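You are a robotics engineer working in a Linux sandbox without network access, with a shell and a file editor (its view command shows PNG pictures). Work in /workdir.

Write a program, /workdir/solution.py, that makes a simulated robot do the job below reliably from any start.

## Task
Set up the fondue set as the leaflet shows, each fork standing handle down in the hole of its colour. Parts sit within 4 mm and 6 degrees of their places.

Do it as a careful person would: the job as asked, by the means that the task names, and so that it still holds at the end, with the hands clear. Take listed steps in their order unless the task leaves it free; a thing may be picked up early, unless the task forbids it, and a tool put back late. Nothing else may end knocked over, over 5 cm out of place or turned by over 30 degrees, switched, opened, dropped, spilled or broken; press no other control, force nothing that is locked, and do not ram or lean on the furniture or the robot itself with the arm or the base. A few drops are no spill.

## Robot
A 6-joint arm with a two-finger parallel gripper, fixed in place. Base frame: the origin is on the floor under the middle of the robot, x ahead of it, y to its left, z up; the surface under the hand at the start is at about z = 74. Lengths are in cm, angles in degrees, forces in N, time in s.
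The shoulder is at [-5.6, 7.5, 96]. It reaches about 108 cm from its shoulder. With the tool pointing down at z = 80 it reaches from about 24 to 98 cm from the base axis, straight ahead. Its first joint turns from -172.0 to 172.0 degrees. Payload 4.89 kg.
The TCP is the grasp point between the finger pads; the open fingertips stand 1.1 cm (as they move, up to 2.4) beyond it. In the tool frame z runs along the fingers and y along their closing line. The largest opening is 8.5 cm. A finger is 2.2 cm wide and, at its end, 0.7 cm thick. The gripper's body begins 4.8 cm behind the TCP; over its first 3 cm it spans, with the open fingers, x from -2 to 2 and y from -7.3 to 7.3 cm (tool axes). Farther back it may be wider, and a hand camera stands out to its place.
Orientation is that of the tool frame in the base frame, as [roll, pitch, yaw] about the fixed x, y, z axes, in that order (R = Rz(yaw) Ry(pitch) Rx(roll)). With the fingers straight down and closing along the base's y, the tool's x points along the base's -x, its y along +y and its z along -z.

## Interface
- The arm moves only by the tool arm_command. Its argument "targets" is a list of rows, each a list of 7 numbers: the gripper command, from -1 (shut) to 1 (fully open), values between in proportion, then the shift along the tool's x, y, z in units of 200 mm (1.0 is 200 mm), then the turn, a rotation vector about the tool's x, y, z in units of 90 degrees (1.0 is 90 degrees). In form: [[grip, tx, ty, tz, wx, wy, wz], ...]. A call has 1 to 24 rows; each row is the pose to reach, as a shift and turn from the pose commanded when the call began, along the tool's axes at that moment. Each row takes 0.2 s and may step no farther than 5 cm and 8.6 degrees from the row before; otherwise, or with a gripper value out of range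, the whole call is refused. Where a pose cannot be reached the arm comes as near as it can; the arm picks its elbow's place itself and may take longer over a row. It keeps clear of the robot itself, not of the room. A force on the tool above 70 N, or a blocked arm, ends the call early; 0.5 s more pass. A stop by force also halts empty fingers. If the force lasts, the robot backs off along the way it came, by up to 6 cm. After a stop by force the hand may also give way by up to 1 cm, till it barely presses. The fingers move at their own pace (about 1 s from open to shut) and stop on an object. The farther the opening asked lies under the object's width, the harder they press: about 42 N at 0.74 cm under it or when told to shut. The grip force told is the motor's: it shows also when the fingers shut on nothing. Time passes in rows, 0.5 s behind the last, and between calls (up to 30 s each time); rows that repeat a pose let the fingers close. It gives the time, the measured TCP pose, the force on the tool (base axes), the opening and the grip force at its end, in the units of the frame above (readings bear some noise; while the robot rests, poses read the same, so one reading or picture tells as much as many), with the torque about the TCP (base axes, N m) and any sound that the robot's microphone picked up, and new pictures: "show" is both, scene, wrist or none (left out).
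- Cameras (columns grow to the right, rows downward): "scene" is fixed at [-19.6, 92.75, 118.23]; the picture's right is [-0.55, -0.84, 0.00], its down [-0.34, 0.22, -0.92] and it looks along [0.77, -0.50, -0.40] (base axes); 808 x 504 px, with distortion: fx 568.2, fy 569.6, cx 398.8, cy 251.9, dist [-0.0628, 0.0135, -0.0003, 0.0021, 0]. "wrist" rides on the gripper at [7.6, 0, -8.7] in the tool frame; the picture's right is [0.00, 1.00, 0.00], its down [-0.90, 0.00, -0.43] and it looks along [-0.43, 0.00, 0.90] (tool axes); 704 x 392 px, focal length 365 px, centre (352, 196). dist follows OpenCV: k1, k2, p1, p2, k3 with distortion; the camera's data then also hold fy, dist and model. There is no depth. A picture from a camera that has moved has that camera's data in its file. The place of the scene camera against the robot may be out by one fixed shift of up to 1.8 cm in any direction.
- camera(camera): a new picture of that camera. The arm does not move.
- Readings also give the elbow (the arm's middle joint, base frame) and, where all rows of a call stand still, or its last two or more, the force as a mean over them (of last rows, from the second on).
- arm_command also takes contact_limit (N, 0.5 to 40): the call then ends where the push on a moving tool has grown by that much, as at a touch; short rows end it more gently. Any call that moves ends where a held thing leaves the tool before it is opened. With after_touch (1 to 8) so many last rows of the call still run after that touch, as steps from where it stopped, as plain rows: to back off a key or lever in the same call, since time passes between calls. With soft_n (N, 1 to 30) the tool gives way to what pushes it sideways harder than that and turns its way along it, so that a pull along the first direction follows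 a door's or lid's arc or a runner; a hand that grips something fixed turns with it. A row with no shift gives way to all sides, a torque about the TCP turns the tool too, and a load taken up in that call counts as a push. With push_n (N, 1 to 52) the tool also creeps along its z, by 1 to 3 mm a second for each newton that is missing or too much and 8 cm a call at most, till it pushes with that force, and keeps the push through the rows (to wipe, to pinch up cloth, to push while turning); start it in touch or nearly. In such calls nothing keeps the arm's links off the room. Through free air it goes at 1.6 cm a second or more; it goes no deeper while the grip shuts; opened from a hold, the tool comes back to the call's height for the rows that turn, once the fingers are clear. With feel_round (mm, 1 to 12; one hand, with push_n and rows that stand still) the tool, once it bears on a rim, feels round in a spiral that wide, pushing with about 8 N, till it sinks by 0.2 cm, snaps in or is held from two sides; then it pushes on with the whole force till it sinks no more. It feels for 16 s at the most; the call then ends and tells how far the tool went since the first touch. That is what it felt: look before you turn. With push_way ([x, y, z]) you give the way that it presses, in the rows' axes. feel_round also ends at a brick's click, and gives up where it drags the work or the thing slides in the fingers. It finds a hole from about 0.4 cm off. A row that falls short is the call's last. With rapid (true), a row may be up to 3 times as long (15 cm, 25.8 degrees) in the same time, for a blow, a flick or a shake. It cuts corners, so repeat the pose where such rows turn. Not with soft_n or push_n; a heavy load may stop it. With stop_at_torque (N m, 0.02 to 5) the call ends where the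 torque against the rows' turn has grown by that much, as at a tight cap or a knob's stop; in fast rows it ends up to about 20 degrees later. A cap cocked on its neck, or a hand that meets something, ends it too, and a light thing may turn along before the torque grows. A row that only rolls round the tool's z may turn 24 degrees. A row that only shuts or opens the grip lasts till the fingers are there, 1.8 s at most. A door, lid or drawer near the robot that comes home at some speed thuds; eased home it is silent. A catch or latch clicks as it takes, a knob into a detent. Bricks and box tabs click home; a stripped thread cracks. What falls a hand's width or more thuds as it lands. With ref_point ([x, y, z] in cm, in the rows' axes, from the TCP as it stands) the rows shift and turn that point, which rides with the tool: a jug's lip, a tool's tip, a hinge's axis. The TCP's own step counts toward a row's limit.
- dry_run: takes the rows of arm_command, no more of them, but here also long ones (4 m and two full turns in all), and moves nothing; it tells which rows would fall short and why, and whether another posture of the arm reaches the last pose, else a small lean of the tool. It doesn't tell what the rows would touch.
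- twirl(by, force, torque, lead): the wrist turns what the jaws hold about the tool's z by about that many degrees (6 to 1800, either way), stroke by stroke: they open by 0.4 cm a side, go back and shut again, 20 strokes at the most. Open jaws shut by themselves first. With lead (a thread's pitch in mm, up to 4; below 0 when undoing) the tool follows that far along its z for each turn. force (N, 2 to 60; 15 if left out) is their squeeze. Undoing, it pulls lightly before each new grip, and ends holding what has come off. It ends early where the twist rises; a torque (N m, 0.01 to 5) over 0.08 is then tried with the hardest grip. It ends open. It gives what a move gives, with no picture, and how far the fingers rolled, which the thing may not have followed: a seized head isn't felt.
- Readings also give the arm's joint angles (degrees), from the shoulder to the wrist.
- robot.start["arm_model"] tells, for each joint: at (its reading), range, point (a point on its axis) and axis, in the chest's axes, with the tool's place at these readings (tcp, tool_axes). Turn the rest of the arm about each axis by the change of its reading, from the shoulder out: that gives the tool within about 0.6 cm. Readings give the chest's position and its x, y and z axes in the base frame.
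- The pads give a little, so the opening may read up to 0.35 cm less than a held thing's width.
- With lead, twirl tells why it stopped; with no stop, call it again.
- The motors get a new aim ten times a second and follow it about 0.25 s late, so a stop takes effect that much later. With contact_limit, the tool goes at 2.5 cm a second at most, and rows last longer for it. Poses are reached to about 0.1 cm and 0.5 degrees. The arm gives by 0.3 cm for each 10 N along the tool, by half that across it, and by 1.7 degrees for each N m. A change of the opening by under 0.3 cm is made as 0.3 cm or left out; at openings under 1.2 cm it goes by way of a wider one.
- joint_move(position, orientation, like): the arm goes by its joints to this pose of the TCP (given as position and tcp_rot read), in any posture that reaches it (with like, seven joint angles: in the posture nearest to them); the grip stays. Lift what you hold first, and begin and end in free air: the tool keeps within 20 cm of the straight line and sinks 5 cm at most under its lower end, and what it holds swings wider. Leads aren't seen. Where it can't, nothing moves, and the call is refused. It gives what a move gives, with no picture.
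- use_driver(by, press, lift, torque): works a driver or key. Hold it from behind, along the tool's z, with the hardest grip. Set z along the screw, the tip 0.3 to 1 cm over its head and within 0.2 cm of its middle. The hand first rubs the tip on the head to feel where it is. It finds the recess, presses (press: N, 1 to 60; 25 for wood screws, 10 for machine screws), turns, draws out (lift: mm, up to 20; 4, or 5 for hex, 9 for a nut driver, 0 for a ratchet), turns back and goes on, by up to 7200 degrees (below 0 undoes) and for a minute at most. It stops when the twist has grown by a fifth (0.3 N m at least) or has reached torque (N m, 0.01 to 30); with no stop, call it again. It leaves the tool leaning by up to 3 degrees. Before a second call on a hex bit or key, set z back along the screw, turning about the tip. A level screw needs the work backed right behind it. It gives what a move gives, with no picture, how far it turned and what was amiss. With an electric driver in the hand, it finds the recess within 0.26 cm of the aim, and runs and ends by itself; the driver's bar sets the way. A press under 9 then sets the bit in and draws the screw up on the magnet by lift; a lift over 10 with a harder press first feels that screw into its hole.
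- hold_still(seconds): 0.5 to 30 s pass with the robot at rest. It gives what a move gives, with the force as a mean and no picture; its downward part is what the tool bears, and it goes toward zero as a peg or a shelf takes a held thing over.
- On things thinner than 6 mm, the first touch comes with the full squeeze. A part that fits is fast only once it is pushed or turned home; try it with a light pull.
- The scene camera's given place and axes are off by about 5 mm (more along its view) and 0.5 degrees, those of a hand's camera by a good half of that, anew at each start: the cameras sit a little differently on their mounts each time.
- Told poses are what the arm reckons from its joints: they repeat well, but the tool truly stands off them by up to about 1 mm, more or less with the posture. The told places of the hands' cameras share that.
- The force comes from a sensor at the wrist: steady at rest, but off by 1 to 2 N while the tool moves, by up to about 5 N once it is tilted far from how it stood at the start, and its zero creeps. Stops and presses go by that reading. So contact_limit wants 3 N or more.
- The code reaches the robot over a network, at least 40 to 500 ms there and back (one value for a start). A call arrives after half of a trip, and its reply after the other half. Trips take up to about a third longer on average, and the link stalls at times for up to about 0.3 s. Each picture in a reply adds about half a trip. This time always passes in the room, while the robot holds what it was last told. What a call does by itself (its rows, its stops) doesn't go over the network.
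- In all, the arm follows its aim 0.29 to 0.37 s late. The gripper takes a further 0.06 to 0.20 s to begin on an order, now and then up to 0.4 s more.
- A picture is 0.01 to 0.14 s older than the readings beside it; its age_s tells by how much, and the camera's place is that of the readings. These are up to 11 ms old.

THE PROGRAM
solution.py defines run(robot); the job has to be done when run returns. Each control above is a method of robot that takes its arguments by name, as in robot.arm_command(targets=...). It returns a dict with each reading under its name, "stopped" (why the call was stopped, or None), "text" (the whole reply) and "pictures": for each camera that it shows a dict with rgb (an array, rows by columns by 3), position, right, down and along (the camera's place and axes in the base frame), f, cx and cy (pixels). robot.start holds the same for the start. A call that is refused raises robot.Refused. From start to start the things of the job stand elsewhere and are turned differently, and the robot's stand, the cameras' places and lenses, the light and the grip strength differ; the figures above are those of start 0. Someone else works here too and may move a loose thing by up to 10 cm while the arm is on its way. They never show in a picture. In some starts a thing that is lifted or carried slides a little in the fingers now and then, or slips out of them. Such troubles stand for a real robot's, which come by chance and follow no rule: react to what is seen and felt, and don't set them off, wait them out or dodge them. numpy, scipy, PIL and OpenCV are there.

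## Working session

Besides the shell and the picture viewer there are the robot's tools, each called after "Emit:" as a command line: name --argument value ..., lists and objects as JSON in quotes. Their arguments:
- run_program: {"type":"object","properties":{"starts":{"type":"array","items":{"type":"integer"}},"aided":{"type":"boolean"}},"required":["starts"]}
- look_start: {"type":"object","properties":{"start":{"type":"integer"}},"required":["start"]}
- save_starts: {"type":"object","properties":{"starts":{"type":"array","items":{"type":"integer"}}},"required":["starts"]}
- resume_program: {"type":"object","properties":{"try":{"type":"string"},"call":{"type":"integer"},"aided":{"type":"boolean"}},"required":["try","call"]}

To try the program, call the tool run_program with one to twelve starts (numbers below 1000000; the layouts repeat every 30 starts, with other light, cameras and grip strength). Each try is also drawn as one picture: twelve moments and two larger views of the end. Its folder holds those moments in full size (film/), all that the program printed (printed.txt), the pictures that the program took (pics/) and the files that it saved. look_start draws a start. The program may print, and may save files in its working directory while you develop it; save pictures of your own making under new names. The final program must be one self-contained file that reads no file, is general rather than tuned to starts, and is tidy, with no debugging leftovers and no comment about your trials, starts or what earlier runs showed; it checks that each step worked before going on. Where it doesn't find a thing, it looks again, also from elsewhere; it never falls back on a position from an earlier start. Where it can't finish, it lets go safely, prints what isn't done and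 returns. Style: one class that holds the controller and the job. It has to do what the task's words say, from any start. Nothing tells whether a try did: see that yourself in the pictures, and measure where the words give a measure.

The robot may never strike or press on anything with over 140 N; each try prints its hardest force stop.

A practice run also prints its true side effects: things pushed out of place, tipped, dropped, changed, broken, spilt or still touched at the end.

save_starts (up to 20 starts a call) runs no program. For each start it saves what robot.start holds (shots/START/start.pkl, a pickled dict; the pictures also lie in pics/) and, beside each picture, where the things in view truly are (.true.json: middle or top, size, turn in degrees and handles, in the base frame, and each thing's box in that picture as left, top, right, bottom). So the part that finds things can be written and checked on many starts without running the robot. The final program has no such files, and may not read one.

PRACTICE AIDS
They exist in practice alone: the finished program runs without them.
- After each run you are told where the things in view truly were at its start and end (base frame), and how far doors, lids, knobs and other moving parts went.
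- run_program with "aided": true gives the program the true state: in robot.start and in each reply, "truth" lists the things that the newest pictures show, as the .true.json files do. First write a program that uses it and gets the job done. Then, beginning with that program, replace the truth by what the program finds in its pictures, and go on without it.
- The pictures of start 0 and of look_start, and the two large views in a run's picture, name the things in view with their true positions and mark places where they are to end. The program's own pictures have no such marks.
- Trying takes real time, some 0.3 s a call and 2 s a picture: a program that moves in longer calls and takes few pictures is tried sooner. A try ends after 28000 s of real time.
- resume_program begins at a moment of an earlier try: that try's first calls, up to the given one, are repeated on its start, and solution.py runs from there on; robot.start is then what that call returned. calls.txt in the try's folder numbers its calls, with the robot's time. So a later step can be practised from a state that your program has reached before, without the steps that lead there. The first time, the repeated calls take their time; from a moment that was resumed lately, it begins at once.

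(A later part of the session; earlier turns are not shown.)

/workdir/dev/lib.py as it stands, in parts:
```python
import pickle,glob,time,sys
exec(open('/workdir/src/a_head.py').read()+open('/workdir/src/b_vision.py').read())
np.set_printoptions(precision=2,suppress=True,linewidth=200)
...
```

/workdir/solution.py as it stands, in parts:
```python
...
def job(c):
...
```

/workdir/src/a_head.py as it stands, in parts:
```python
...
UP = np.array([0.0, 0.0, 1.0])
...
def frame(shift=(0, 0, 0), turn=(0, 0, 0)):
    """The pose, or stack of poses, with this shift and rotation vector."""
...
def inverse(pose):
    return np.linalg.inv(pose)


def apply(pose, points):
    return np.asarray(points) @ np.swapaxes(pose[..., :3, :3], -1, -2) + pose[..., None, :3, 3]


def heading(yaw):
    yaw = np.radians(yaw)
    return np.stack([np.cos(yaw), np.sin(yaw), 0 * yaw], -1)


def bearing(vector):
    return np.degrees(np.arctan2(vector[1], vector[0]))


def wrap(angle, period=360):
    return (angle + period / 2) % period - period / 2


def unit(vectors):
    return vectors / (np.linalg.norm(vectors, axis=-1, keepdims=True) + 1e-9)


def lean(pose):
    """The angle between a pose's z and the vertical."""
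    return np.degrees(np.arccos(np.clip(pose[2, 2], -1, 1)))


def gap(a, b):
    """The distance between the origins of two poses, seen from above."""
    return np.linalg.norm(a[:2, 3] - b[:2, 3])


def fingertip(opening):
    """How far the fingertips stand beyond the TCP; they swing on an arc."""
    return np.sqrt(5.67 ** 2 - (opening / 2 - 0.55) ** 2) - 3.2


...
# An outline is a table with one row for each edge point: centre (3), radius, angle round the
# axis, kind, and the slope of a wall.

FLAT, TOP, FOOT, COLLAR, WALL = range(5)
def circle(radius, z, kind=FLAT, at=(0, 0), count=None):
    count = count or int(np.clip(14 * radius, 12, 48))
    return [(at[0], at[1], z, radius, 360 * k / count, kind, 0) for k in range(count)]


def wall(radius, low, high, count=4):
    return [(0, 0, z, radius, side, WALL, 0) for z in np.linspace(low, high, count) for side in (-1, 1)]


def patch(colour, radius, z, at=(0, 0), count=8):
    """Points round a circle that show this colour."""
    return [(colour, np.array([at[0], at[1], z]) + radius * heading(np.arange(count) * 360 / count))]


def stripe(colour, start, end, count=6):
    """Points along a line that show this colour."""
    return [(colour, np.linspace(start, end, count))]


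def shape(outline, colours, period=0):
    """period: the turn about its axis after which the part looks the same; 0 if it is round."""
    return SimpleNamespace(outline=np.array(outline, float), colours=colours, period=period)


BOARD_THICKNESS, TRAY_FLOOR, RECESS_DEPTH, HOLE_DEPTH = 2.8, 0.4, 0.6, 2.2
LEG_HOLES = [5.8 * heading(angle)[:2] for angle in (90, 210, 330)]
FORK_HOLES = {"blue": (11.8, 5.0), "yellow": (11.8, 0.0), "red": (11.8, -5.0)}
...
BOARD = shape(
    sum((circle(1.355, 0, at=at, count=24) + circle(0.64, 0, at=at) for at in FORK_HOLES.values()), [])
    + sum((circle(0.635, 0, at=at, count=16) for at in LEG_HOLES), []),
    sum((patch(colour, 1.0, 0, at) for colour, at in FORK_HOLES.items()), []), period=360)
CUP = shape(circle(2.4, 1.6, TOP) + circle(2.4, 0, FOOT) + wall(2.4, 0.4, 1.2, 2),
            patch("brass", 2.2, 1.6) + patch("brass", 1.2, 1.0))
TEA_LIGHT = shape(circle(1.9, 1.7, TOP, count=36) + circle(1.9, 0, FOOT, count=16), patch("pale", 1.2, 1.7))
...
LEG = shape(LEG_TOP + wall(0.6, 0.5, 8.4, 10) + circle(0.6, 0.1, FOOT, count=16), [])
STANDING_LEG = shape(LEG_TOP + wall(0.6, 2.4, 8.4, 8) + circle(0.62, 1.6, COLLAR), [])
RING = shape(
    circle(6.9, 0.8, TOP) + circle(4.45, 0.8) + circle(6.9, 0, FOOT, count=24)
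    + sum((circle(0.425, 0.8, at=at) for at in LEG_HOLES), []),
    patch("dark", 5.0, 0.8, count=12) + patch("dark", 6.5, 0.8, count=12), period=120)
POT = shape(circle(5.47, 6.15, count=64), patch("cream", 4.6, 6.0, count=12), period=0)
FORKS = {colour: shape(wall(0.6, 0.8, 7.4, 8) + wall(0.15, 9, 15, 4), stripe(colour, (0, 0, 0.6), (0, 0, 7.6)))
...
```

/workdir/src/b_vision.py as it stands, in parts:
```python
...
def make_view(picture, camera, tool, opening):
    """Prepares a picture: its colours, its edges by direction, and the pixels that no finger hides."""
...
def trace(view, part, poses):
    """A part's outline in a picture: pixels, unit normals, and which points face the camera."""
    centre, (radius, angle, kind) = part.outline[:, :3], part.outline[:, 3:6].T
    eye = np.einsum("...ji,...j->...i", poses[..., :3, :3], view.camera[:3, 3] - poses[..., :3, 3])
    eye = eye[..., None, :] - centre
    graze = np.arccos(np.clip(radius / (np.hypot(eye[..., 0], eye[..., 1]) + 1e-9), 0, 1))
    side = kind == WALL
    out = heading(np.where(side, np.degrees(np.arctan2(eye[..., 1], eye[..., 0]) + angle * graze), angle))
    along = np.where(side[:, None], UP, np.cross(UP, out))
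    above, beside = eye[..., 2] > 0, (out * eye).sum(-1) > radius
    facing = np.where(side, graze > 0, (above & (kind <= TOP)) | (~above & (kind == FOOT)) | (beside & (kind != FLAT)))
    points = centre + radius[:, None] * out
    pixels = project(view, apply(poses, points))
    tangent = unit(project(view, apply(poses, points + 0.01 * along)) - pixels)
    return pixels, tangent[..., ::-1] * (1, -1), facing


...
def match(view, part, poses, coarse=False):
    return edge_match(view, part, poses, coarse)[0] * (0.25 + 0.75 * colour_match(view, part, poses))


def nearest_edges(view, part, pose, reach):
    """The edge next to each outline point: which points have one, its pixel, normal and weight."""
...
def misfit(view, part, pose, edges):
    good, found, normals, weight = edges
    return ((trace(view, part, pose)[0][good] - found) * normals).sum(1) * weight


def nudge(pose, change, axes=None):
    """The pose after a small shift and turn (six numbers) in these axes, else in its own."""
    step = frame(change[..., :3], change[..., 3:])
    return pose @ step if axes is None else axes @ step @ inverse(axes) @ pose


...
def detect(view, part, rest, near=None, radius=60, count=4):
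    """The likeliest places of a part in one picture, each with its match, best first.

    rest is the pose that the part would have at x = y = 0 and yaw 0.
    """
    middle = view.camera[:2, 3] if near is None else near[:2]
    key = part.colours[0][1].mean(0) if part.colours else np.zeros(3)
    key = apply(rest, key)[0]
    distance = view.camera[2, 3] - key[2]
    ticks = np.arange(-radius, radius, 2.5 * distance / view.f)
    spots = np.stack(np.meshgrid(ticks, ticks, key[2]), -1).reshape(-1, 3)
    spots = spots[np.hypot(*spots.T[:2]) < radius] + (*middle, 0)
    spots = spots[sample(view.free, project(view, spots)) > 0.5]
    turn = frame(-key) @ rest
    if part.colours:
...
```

```bash
cd /workdir; python - <<'E'
s=open('src/a_head.py').read()
i=s.index('POT = shape(')
s=s[:i]+'''POT_HANDLE = [(-x, 0, 5.0, 0.8, side, FLAT, 0) for x in np.linspace(7.2, 9.8, 8) for side in (-90, 90)]
POT = shape(circle(5.47, 6.15, count=64) + POT_HANDLE,
            patch("cream", 4.6, 6.0) + stripe("red", (-7.2, 0, 5.0), (-9.8, 0, 5.0), 8), period=360)
FORK = (wall(0.59, 0.6, 7.4, 8) + circle(0.58, 0.25, FOOT, count=20) + circle(0.58, 7.7, TOP)
        + circle(0.38, 8.2, TOP) + wall(0.18, 8.8, 14, 5))
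FORKS = {colour: shape(FORK, stripe(colour, (0, 0, 0.6), (0, 0, 7.6))) for colour in FORK_HOLES}
'''
s=s.replace("axis, kind, and the slope of a wall.","axis (for a wall: the side), and kind.").replace(", kind, 0)",", kind)").replace("WALL, 0)","WALL)").replace("FLAT, 0)","FLAT)")
open('src/a_head.py','w').write(s)
s=open('src/b_vision.py').read()
s=s.replace("part.outline[:, 3:6].T","part.outline[:, 3:].T")
s=s.replace("key = part.colours[0][1].mean(0) if part.colours else np.zeros(3)","key = part.colours[0][1].mean(0) if part.colours else part.outline[:, :3].mean(0)")
open('src/b_vision.py','w').write(s)
E
cat > src/c_arm.py <<'E'


# ---------------------------------------------------------------- the arm

DOWN = frame(turn=(0, 180, 0))
WIDEST = 8.5


def hand(position=(0, 0, 0), yaw=0, tilt=0, roll=0):
    """A tool pose: fingers down, the camera looking toward yaw; tilt swings the fingers that way."""
    pose = frame(position)
    pose[:3, :3] = Rotation.from_euler("ZYX", [yaw, -tilt, roll], degrees=True).as_matrix()
    return pose @ DOWN


def hand_angles(pose):
    """Yaw, tilt and roll of a tool pose; the yaw is counted so that the last joint needn't flip."""
    yaw, pitch, roll = Rotation.from_matrix((pose @ DOWN)[:3, :3]).as_euler("ZYX", degrees=True)
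    arm = bearing(pose[:2, 3] - (6, 0)) - 11
    return np.array([arm + wrap(yaw - arm), -pitch, roll])


def raised(pose, height):
    return frame(height * UP) @ pose


def strain(tool):
    """0 for a pose that the arm reaches with ease; grows beyond its reach and its wrist's limits."""
    wrist = tool[:3, 3] - 24.2 * tool[:3, 2] - (6, 0, 96)
    turn = bearing(wrist) - np.degrees(np.arcsin(min(1, 13.4 / np.hypot(*wrist[:2]))))
    bend = np.cross(heading(turn + 90), tool[:3, 2])
    wrist += 10 * unit(bend)
    reach = np.hypot(wrist @ heading(turn), wrist[2])
    twist = abs(bearing([bend @ tool[:3, 0], bend @ tool[:3, 1]]))
    return max(0, reach - 80) + max(0, twist - 165) / 5 + 20 * max(0, 0.3 - np.linalg.norm(bend))


def clearance(tool, opening, posts):
    """The least distance between the hand and upright posts, each (x, y, radius, top)."""
    def box(low, high):
        ticks = [np.linspace(a, b, int(b - a) + 2) for a, b in zip(low, high)]
        return np.stack(np.meshgrid(*ticks), -1).reshape(-1, 3)

    inner, tip = opening / 2, fingertip(opening)
    half = np.r_[box((-1.1, inner, tip - 1), (1.1, inner + 0.8, tip)),
                 box((-1.1, inner, tip - 4), (1.1, inner + 1.5, tip - 1)),
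                 box((-1.5, inner, tip - 6), (1.5, inner + 3.3, tip - 4.2)),
                 box((-2, 0, -7), (2, 7.3, -4.8)), box((2, 0, -9), (11, 3, -7))]
    points = apply(tool, np.r_[half, half * (1, -1, 1)])[:, None]
    posts = np.reshape(posts, (-1, 4))
    aside = np.linalg.norm(points[..., :2] - posts[:, :2], axis=2) - posts[:, 2]
    return np.maximum(aside, points[..., 2] - posts[:, 3]).min(initial=10)


# ---------------------------------------------------------------- the steps of the leaflet

def grips_from_above(height, width, yaws=range(0, 360, 15), radius=0):
    """Tool poses in a part's axes, with the fingertips at this height and closing along a radius."""
    return [hand(radius * heading(yaw) + (height + fingertip(width)) * UP, yaw + 90) for yaw in yaws]


LYING = frame(turn=(0, -90, 0))


def grip_on_lying_rod(height, tilt=25):
    """A slanted grip that lets the hand stand a lying rod up, with the camera away from its foot."""
    return frame(height * UP) @ inverse(LYING) @ hand(tilt=tilt) @ frame(-1.55 * UP)


def step(name, part, rest, grips, jaws, seat, entry, radius, height, held=None, turns=range(0, 360, 15)):
    """One part to be put in its place.

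    part and held are its shapes as it waits and in the hand; rest is how it waits, over the tray's
    floor; jaws are the openings before the grip, on the part, and asked for; seat is its place on the
    board, which it enters from the height entry; turns are the yaws that it may have there.
    """
    return SimpleNamespace(
        name=name, part=part, held=held or part, rest=rest, grips=grips, open=jaws[0], width=jaws[1],
        squeeze=jaws[2], seat=frame(seat), entry=entry, radius=radius, height=height, turns=turns,
        rod=radius < 1, pose=None, done=False)


def leaflet():
    steps = [
        step("candle cup", CUP, frame(), grips_from_above(0.8, 4.8), (6.8, 4.8, 4.0),
             (0, 0, -RECESS_DEPTH), 0.6, 2.4, 1.6),
        step("tea light", TEA_LIGHT, frame(), grips_from_above(1.0, 3.8), (5.8, 3.8, 3.4),
             (0, 0, 0.3), 0.7, 1.9, 1.7)]
    steps += [
        step(f"leg {number}", STANDING_LEG, frame(), grips_from_above(5.4, 1.2), (3.2, 1.2, 0),
             (*hole, -HOLE_DEPTH), HOLE_DEPTH, 0.6, 10, held=LEG)
        for number, hole in enumerate(LEG_HOLES, 1)]
    steps += [
        step("ring", RING, frame(0.9 * UP), grips_from_above(0.1, 2.5, (30, 150, 270), 5.675), (4.5, 2.5, 0),
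             (0, 0, 6.6), 1.2, 6.9, 0.8, turns=(0, 120, 240)),
        step("pot", POT, frame(), grips_from_above(3.9, 0.6, (0,), 5.4), (3.0, 0.6, 0),
             (0, 0, 6.6), 0.9, 5.7, 6.4, turns=(0,))]
    steps += [
        step(f"{colour} fork", FORKS[colour], frame(1.6 * UP) @ LYING, [grip_on_lying_rod(5.8)], (2.8, 1.15, 0),
             (*hole, -HOLE_DEPTH), HOLE_DEPTH, 0.6, 19.2, turns=range(0, -50, -5))
        for colour, hole in FORK_HOLES.items()]
    return steps
E
cat > src/d_job.py <<'E'


class Fondue:
    """The controller and the job."""

    def __init__(self, robot):
        self.robot = robot
        self.read(robot.start)
        self.asked = self.opening
        picture = robot.start["pictures"]["wrist"]
        camera = frame(picture["position"])
        axes = np.stack([picture["right"], picture["down"], picture["along"]], 1)
        camera[:3, :3] = Rotation.from_matrix(axes).as_matrix()
        self.mount = inverse(self.tool) @ camera
        self.table = 74.0
        self.board = None
        self.steps = leaflet()
        self.rack = []
        self.held = None
        self.hold = None

    # ------------------------------------------------------------ moving

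    def read(self, reply):
        self.reply = reply
        self.opening = reply["opening"]
        self.tool = frame(reply["position"])
        self.tool[:3, :3] = Rotation.from_euler("xyz", reply["tcp_rot"], degrees=True).as_matrix()

    def move(self, *goals, opening=None, stride=4.0, rest=0, show=False, **options):
        """Goes through the goals in straight lines. Returns False if the move was cut short."""
        if opening is not None:
            self.asked = opening
        path, start = [], self.tool
        for goal in goals:
            a, b = (np.r_[pose[:3, 3], hand_angles(pose)] for pose in (start, goal))
            count = int(max(np.linalg.norm(b[:3] - a[:3]) / stride, abs(b[3:] - a[3:]).sum() / 8)) + 1
            path += [hand(point[:3], *point[3:]) for point in np.linspace(a, b, count + 1)[1:]]
            start = goal
        path += [start] * rest
        while path:
            rows, path = inverse(self.tool) @ path[:24], path[24:]
            turns = Rotation.from_matrix(rows[:, :3, :3]).as_rotvec(degrees=True)
            targets = np.c_[np.full(len(rows), 2 * self.asked / WIDEST - 1), rows[:, :3, 3] / 20, turns / 90]
            if show and not path:
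                options["show"] = "wrist"
            self.read(self.robot.arm_command(targets=targets.tolist(), **options))
            stopped = self.reply["stopped"] or ""
            if self.held and ("left the tool" in stopped or self.opening < self.held.width - 0.35):
                raise Setback("it slipped out of the fingers")
            if stopped or "out of reach" in self.reply["text"]:
                return False
        return True

    def over(self, tool):
        """The pose above this one, upright enough and high enough to travel from."""
        yaw, tilt, _ = hand_angles(tool)
        return hand((*tool[:2, 3], max(tool[2, 3], self.table + 24)), yaw, max(tilt, -20))

    def travel(self, goal, **options):
        """Goes to the goal over the tops of all things."""
        if not self.move(self.over(self.tool), self.over(goal), goal, **options):
            raise Setback("the arm was stopped on its way")

    def settle(self, goal):
        """Goes to a pose close by as exactly as the arm can."""
        for _ in range(4):
            self.move(goal, stride=2, rest=1)
            if np.linalg.norm((self.tool - goal)[:3] @ (0, 0, 5, 1)) < 0.05:
                break

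    def best(self, tools, opening, yaw, but):
        """Of these tool poses, the one that is in reach, clear of the other things, and nearest to yaw."""
        posts = list(self.rack)
        for other in self.steps:
            if other is not but and other.pose is not None and lean(other.pose) < 45:
                posts.append((*other.pose[:2, 3], other.radius, other.pose[2, 3] + other.height))
        return min(tools, key=lambda tool: abs(wrap(hand_angles(tool)[0] - yaw)) + 200 * strain(tool)
                   + 100 * max(0, 1.5 - clearance(tool, opening, posts)))

    # ------------------------------------------------------------ looking

    def look(self):
        """The picture that the last move ended with, else a new one."""
        if "wrist" not in self.reply.get("pictures", {}):
            self.move(rest=1, show=True)
        return make_view(self.reply["pictures"]["wrist"], self.tool @ self.mount, self.tool, self.opening)

    def gaze(self, point, distance, turn=0, tilt=0):
        """Looks at a point from this far; turn is the yaw away from the arm's own direction."""
        eye = self.mount[:3, 3] + distance * np.array([-0.29, 0, 0.957])
        tool = hand(point, bearing(point) + turn, tilt) @ frame(-eye)
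        while strain(tool) > 0 and np.hypot(*tool[:2, 3]) > 45:
            tool = frame(-2 * heading(bearing(point))) @ tool
        self.travel(tool, opening=None if self.held else WIDEST, rest=1, show=True)
        return self.look()

    def stations(self):
        """Points to look at, from the likeliest on, that together cover all the table within reach."""
        if self.board is None:
            scene = self.robot.start["pictures"]["scene"]
            eye, along = np.array(scene["position"]), np.array(scene["along"])
            middle = bearing(eye + along * (self.table - eye[2]) / along[2])
        else:
            middle = bearing(self.board[:2, 3])
        for turn, radius in ((25, 72), (-25, 72), (0, 62), (30, 55), (-30, 55), (20, 85), (-20, 85),
                             (60, 65), (-60, 65), (0, 42), (95, 65), (-95, 65)):
            yield radius * heading(wrap(middle + turn)) + self.table * UP

    def find_board(self):
        """Finds the board: first where it last stood, then anywhere."""
        known = [] if self.board is None else [(apply(self.board, (8, 0, 0))[0], turn) for turn in (0, -50, 50)]
        for point, turn in known + [(point, 0) for point in self.stations()]:
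            view = self.gaze(point, 40, turn, -10)
            if self.track_board(view):
                return view
        raise Setback("the board is not to be seen")

    def track_board(self, view):
        """Brings the board's pose up to date if this picture shows it."""
        if self.board is not None:
            pose = search([view], BOARD, self.board, np.array([0.1, 0.1, 0.05, 0.02, 0.02, 0.2]))
            if match(view, BOARD, pose) > 0.5:
                self.board = pose
                return True
        for merit, pose in detect(view, BOARD, frame((self.table + BOARD_THICKNESS) * UP))[:1]:
            if merit > 0.55:
                for part in self.steps:
                    if part.done:
                        part.pose = pose @ inverse(self.board) @ part.pose
                self.board = pose
                return True
        return False

    def calibrate(self):
        """Finds how the camera truly sits on the hand, and the board, from views at several angles."""
        views, poses = [], []
        for distance, turn, tilt in ((38, 0, -5), (25, 0, 22), (30, -75, -25), (24, 0, -18), (30, 75, -25),
                                     (28, 75, 10), (28, -75, 10)):
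            view = self.gaze(apply(self.board, (4, 0, 0))[0], distance, turn, tilt)
            pose = search([view], BOARD, self.board, np.array([0.6, 0.6, 0.4, 0.3, 0.3, 1.5]))
            if match(view, BOARD, pose) > 0.6:
                views.append(view)
                poses.append(pose)
        if len(views) < 5:
            raise Setback("the board was lost from sight")
        spread = np.array([1, 1, 1, 0.03, 0.03, 3, 0.3, 0.3, 0.3, 0.5, 0.5, 0.5])
        board = frame(poses[0][:3, 3], bearing(poses[0][:2, 0]) * UP)
        edges = [nearest_edges(view, BOARD, pose, 1.5) for view, pose in zip(views, poses)]

        def errors(x):
            for view in views:
                view.camera = view.tool @ nudge(self.mount, (x * spread)[6:])
            pose = nudge(board, (x * spread)[:6])
            return np.r_[np.concatenate([misfit(v, BOARD, pose, e) for v, e in zip(views, edges)]) / 2, x]

        solved = least_squares(errors, np.zeros(12))
        if np.median(abs(solved.fun)) > 0.5:
            raise Setback("the views of the board disagree")
        self.board = nudge(board, (solved.x * spread)[:6])
        self.mount = nudge(self.mount, (solved.x * spread)[6:])
        self.table = self.board[2, 3] - BOARD_THICKNESS

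    def spot(self, view, part, near=None):
        """Where this picture shows the part, not counting where its likes are known to be."""
        rest = raised(part.rest, self.table + TRAY_FLOOR)
        taken = [other.pose for other in self.steps if other is not part and other.part is part.part
                 and other.pose is not None]
        for merit, pose in detect(view, part.part, rest, near, 60 if near is None else 14, count=6):
            if merit > 0.6 and all(gap(pose, other) > 2 for other in taken):
                return pose
        return None

    def survey(self, parts):
        """Looks over the table till all these parts have been seen."""
        for part in parts:
            part.pose = None
        for point in self.stations():
            view = self.gaze(point, 44, 0, -8)
            for part in parts:
                if part.pose is None:
                    part.pose = self.spot(view, part)
            if all(part.pose is not None for part in parts):
                break

    def sight(self, part):
        """Finds the part from close by and returns the picture."""
        for turn in (-45, 45, 0, -90):
            if part.pose is None:
                self.survey([other for other in self.steps if not other.done])
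            if part.pose is None:
                break
            middle = apply(part.pose, (0, 0, min(part.height, 10) / 2))[0]
            view = self.gaze(middle, 22 + part.radius, turn)
            pose = self.spot(view, part, middle)
            if pose is not None:
                part.pose = pose
                return view
            if turn == 45:
                part.pose = None
        raise Setback("it is not to be seen")

    # ------------------------------------------------------------ taking and placing

    def grip_for(self, part):
        tools = [part.pose @ grip for grip in part.grips]
        return self.best(tools, part.open, bearing(part.pose[:2, 3]), part)

    def pick(self, part):
        """Takes the part and lifts it."""
        first = self.sight(part)
        grip = inverse(part.pose) @ self.grip_for(part)
        tool = part.pose @ grip
        top = apply(part.pose, (0, 0, part.height))[0, 2]
        self.travel(raised(tool, max(4, top + 3.5 - tool[2, 3])), opening=part.open, rest=1, show=True)
        views = [first, self.look()]
        part.pose = search(views, part.part, part.pose, np.array([0.2, 0.2, 0.1, 0.3, 0.3, 1.5]),
                           frame(part.pose[:3, 3]))
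        if min(match(view, part.part, part.pose) for view in views) < 0.4:
            raise Setback("it is no longer where it was seen")
        tool = part.pose @ grip
        self.move(raised(tool, self.tool[2, 3] - tool[2, 3]))
        if not self.move(raised(tool, 0.3), stride=0.5, contact_limit=8):
            raise Setback("the fingers met something")
        self.settle(tool)
        self.move(opening=part.squeeze, rest=5)
        if abs(self.opening - part.width) > 0.25:
            raise Setback("the fingers did not close on it")
        self.hold = inverse(self.tool) @ part.pose
        self.hold = frame((0, -apply(self.hold, grip[:3, 3])[0, 1], 0)) @ self.hold
        self.held = part
        self.move(raised(self.tool, 3), stride=1)

    def gauge(self, view, foot=None):
        """Brings the part's pose in the hand up to date; foot is its height where a touch has told it."""
        part = self.held
        pose = view.tool @ self.hold
        spread = np.array([0.2, 0.03, 0.3, 0.3, 1.5, 0.5 if part.rod else 1.5])
        if foot is not None:
            pose = raised(pose, foot - pose[2, 3])
            spread[2] = 0.02
        axes = frame((view.tool @ (0, 0, 1.5, 1))[:3], hand_angles(view.tool)[0] * UP)
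        pose = search([view], part.held, pose, spread, axes)
        if match(view, part.held, pose) > 0.3:
            self.hold = inverse(view.tool) @ pose

    def seat_for(self, part):
        """The part's place on the board, turned as suits the hand."""
        seats = [self.board @ part.seat @ frame(turn=turn * UP) for turn in part.turns]
        tools = [seat @ inverse(self.hold) for seat in seats]
        yaw = hand_angles(tools[0])[0] if part.rest[2, 2] < 0.5 else bearing(self.board[:2, 1])
        tool = self.best(tools, part.open, yaw, part)
        return inverse(self.board) @ tool @ self.hold

    def aim(self, seat, height):
        """The tool pose that holds the part this high over its seat."""
        return raised(self.board @ seat, height) @ inverse(self.hold)

    def approach(self, part):
        """Carries the part to where the camera sees the board just ahead of it."""
        for _ in range(3):
            seat = self.seat_for(part)
            before = self.board
            self.travel(self.aim(seat, part.entry + 1) @ frame(-9 * UP), rest=1, show=True)
            view = self.look()
            self.gauge(view)
            if not self.track_board(view):
                self.find_board()
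            if gap(before, self.board) < 1:
                return seat
        raise Setback("the board does not stay in its place")

    def insert(self, part, seat):
        """Lowers the part onto its seat by touch; after a miss it looks again and feels round."""
        offsets = [(0, 0)] * 3 + [(radius, yaw) for radius in (0.15, 0.3) for yaw in range(0, 360, int(9 / radius))]
        self.move(self.aim(seat, part.entry + 3), stride=2, rest=1, show=True)
        view = self.look()
        self.gauge(view)
        self.track_board(view)
        for radius, yaw in offsets:
            shifted = frame(radius * heading(yaw)) @ seat
            self.settle(self.aim(shifted, part.entry + 0.4))
            self.move(raised(self.tool, -part.entry - 1.2), stride=0.15, contact_limit=7, show=True)
            view = self.look()
            level = (self.board @ seat)[2, 3]
            if not part.rod:
                self.gauge(view)
            short = (self.tool @ self.hold)[2, 3] - level
            if short < (1.0 if part.rod else 0.3):
                return
            if part.rod:
                self.gauge(view, level + part.entry)
            self.move(raised(self.tool, part.entry + 0.4 - min(short, part.entry)), stride=0.5)
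        raise Setback("it does not go into its place")

    def release(self):
        """Lets go and draws the hand back along the fingers."""
        part, self.held = self.held, None
        part.pose = self.tool @ self.hold
        self.move(opening=part.width + 1.4, rest=4)
        self.move(self.tool @ frame(-10 * UP), stride=2)

    def check(self, part, seat):
        """Whether the pictures show the part in its place."""
        for turn in (0, -60):
            goal = self.board @ seat
            view = self.gaze(apply(goal, (0, 0, min(part.height, 10) / 2))[0], 30, turn)
            self.track_board(view)
            goal = self.board @ seat
            pose = search([view], part.held, goal, np.array([0.15, 0.15, 0.1, 1, 1, 2]))
            if match(view, part.held, pose) > 0.3 and gap(pose, goal) < 0.3:
                part.pose = pose
                return True
        return False

    def put(self, part):
        self.pick(part)
        seat = self.approach(part)
        self.insert(part, seat)
        self.release()
        part.done = True
        if not self.check(part, seat):
            print("check failed", part.name)

    def work(self):
        self.find_board()
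        self.calibrate()
        self.survey(self.steps)
        self.rack = [(*part.pose[:2, 3], 2.5, self.table + 2) for part in self.steps if part.part is STANDING_LEG]
        for part in self.steps:
            for attempt in range(3):
                try:
                    self.put(part)
                    break
                except Setback as setback:
                    print(part.name, setback)
                    if self.held and "slipped" not in str(setback):
                        return
                    self.held = None
                    self.move(opening=part.open, rest=3)
        self.move(self.over(self.tool))


class Setback(Exception):
    """A step went wrong."""


def run(robot):
    Fondue(robot).work()
E
cat > dev/tail.py <<'E'


# ---- development wrapper
import pickle, sys, time, traceback
np.set_printoptions(precision=2, suppress=True, linewidth=220)
OUT = open('out.txt', 'w'); LOG = []; DEPTH = [0]
def P(*a): print(*a, file=OUT, flush=True)
def stack():
    f = sys._getframe(); names = []
    while f:
        if f.f_code.co_name in Fondue.__dict__ and 'self' in f.f_locals: names.append(f.f_code.co_name)
        f = f.f_back
    return '>'.join(names[::-1][1:])
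class Spy:
    def __init__(s, r): s.r = r; s.start = r.start; s.Refused = r.Refused; s.n = 0; s.F = None
    def __getattr__(s, name):
        def call(**k):
            d = getattr(s.r, name)(**k); s.n += 1; F = s.F; where = stack()
            e = {a: b for a, b in d.items() if a not in ('pictures', 'text')}
            e.update(n=s.n, where=where, mount=F.mount, board=F.board, hold=F.hold, held=F.held.name if F.held else None, cur=CUR[0],
                     poses={p.name: p.pose for p in F.steps}, pic={a: b for a, b in d.get('pictures', {}).get('wrist', {}).items() if a != 'rgb'})
            LOG.append(e)
            if d['stopped'] or 'out of reach' in d['text']: P('  #%d STOP' % s.n, where, (d['stopped'] or 'REACH')[:50], np.array(d['position']), 'F', d['force'], 'op', d['opening'])
            return d
        return call
CUR = ['']
def tru(F, part):
    nm = {'ring': 'pot ring', 'pot': 'fondue pot'}.get(part.name, 'stand leg' if 'leg' in part.name else part.name.replace(' fork', ' fondue fork'))
    return [t for t in F.reply.get('truth', []) if t['name'] == nm]
def cmp(F, part, pose):
    ts = tru(F, part)
    if not ts or pose is None: return ''
    c = apply(pose, (-2.4 if part.name == 'pot' else 0, 0, part.height / 2))[0]; t = min(ts, key=lambda t: np.linalg.norm(c - t['centre']))
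    return 'err %s lean %.1f/%s yaw %.1f/%s' % (c - t['centre'], lean(pose), t['tilt'], bearing(pose[:2, 0]) if lean(pose) < 45 else bearing(-pose[:2, 2]), t['yaw'])
_search = search
def search(views, part, pose, spread, axes=None):
    t = time.process_time(); r = _search(views, part, pose, spread, axes); A = pose if axes is None else axes; D = inverse(A) @ r @ inverse(pose) @ A; F = FF[0]
    p = [s for s in F.steps if s.name == CUR[0]]
    P('  #%d' % F.robot.n, stack()[4:], 'BOARD' if part is BOARD else '', 'm', np.array([match(v, part, r) for v in views]), 'd', D[:3, 3], Rotation.from_matrix(D[:3, :3]).as_rotvec(degrees=True).round(1), cmp(F, p[0], r) if p and part is not BOARD else '')
    return r
_detect = detect
def detect(view, part, rest, *a, **k):
    t = time.process_time(); r = _detect(view, part, rest, *a, **k); F = FF[0]
    P('  #%d' % F.robot.n, stack(), 'detect', ([s.name for s in F.steps if s.part is part] + ['other'])[0], ' '.join('%.2f%s' % (m, p[:2, 3].round(1)) for m, p in r[:4]), '%.1fs' % (time.process_time() - t)); return r
def hook(name, after=None, before=None):
    f = getattr(Fondue, name)
    def g(self, *a, **k):
        if before: before(self, *a)
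        r = f(self, *a, **k)
        if after: after(self, r, *a)
        return r
    setattr(Fondue, name, g)
def b_put(F, part): CUR[0] = part.name; P('==', part.name, 't', F.reply['time'], '#', F.robot.n)
hook('put', before=b_put)
hook('calibrate', after=lambda F, r: P('CAL', F.board[:3, 3], bearing(F.board[:2, 0]), F.mount[:3, 3], [(np.array(t['centre']) - 3 * heading(t['yaw']), t['yaw']) for t in F.reply.get('truth', []) if 'board' in t['name']]))
def b_rel(F, *a):
    pose = F.tool @ F.hold; P('  #%d release' % F.robot.n, 'in board', (inverse(F.board) @ pose)[:3, 3] - F.held.seat[:3, 3], 'lean %.1f' % lean(pose), 'tool', hand_angles(F.tool), 'F', F.reply['force'])
hook('release', before=b_rel)
_init = Setback.__init__
def init(s, *a): P('SETBACK', CUR[0], '#%d' % FF[0].robot.n, stack(), *a); _init(s, *a)
Setback.__init__ = init
FF = [None]
def run(robot):
    spy = Spy(robot); F = Fondue(spy); spy.F = F; FF[0] = F
    try: F.work()
    except BaseException: P(traceback.format_exc()); raise
    finally:
        P('END t', F.reply['time'], 'calls', spy.n, 'cpu', time.process_time()); pickle.dump(LOG, open('log.pkl', 'wb'))
E
cat > dev/build.sh <<'E'
cd /workdir; cat src/a_head.py src/b_vision.py src/c_arm.py src/d_job.py > solution.py; [ "$1" = final ] || cat dev/tail.py >> solution.py; python -c "import solution"
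E
sh dev/build.sh; df -h /workdir | tail -1; du -sh runs
```

```text
/dev/vda        252G  3.4G   78G   5% /
2.0G	runs
```

Emit:
run_program --starts '[12]' --aided true

```text
start 12: the program ran to its end; ended at 535 s after 188 calls; force stops 1, the hardest at 92 N; side effects: none; picture: runs/009_start12/film.png
truly, at the start (base frame, cm): fondue board middle [48.0, 48.3, 75.4], turned -37.0 degrees; stand leg middle [19.0, 72.5, 79.4], turned -41.0 degrees; stand leg middle [23.5, 68.6, 79.4], turned -41.0 degrees; stand leg middle [28.1, 64.7, 79.4], turned -41.0 degrees; candle cup middle [14.5, 65.8, 75.2], turned -41.0 degrees; tea light middle [22.1, 59.3, 75.2], turned -41.0 degrees; pot ring middle [30.1, 76.2, 75.7], turned -41.0 degrees; fondue pot middle [75.4, 28.5, 77.6], turned -61.0 degrees; red fondue fork middle [61.7, 21.3, 76.0], turned 120.0 degrees; yellow fondue fork middle [65.2, 23.2, 76.0], turned 120.0 degrees; blue fondue fork middle [58.2, 19.4, 76.0], turned 120.0 degrees; pot tray middle [69.2, 25.2, 75.1], turned -61.0 degrees
truly, at the end (base frame, cm): fondue board middle [48.0, 48.3, 75.4], turned -37.0 degrees; stand leg middle [39.9, 50.8, 79.6], turned -78.0 degrees; stand leg middle [49.1, 54.8, 79.6], turned -79.0 degrees; stand leg middle [47.9, 44.8, 79.6], turned -33.0 degrees; candle cup middle [45.6, 50.1, 77.0], turned -67.0 degrees; tea light middle [45.6, 50.1, 77.9], turned -64.0 degrees; pot ring middle [45.6, 50.1, 83.8], turned -37.0 degrees; fondue pot middle [43.8, 51.6, 86.6], turned -38.0 degrees; red fondue fork middle [52.1, 39.0, 84.2], turned 143.0 degrees; yellow fondue fork middle [55.1, 43.0, 84.2], turned 143.0 degrees; blue fondue fork middle [58.1, 47.1, 84.2],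 turned 143.0 degrees; pot tray middle [69.2, 25.2, 75.1], turned -61.0 degrees; fondue set leaflet middle [71.1, 70.2, 87.3], turned -44.0 degrees
check failed leg 1
check failed leg 2
check failed blue fork
check failed yellow fork
```

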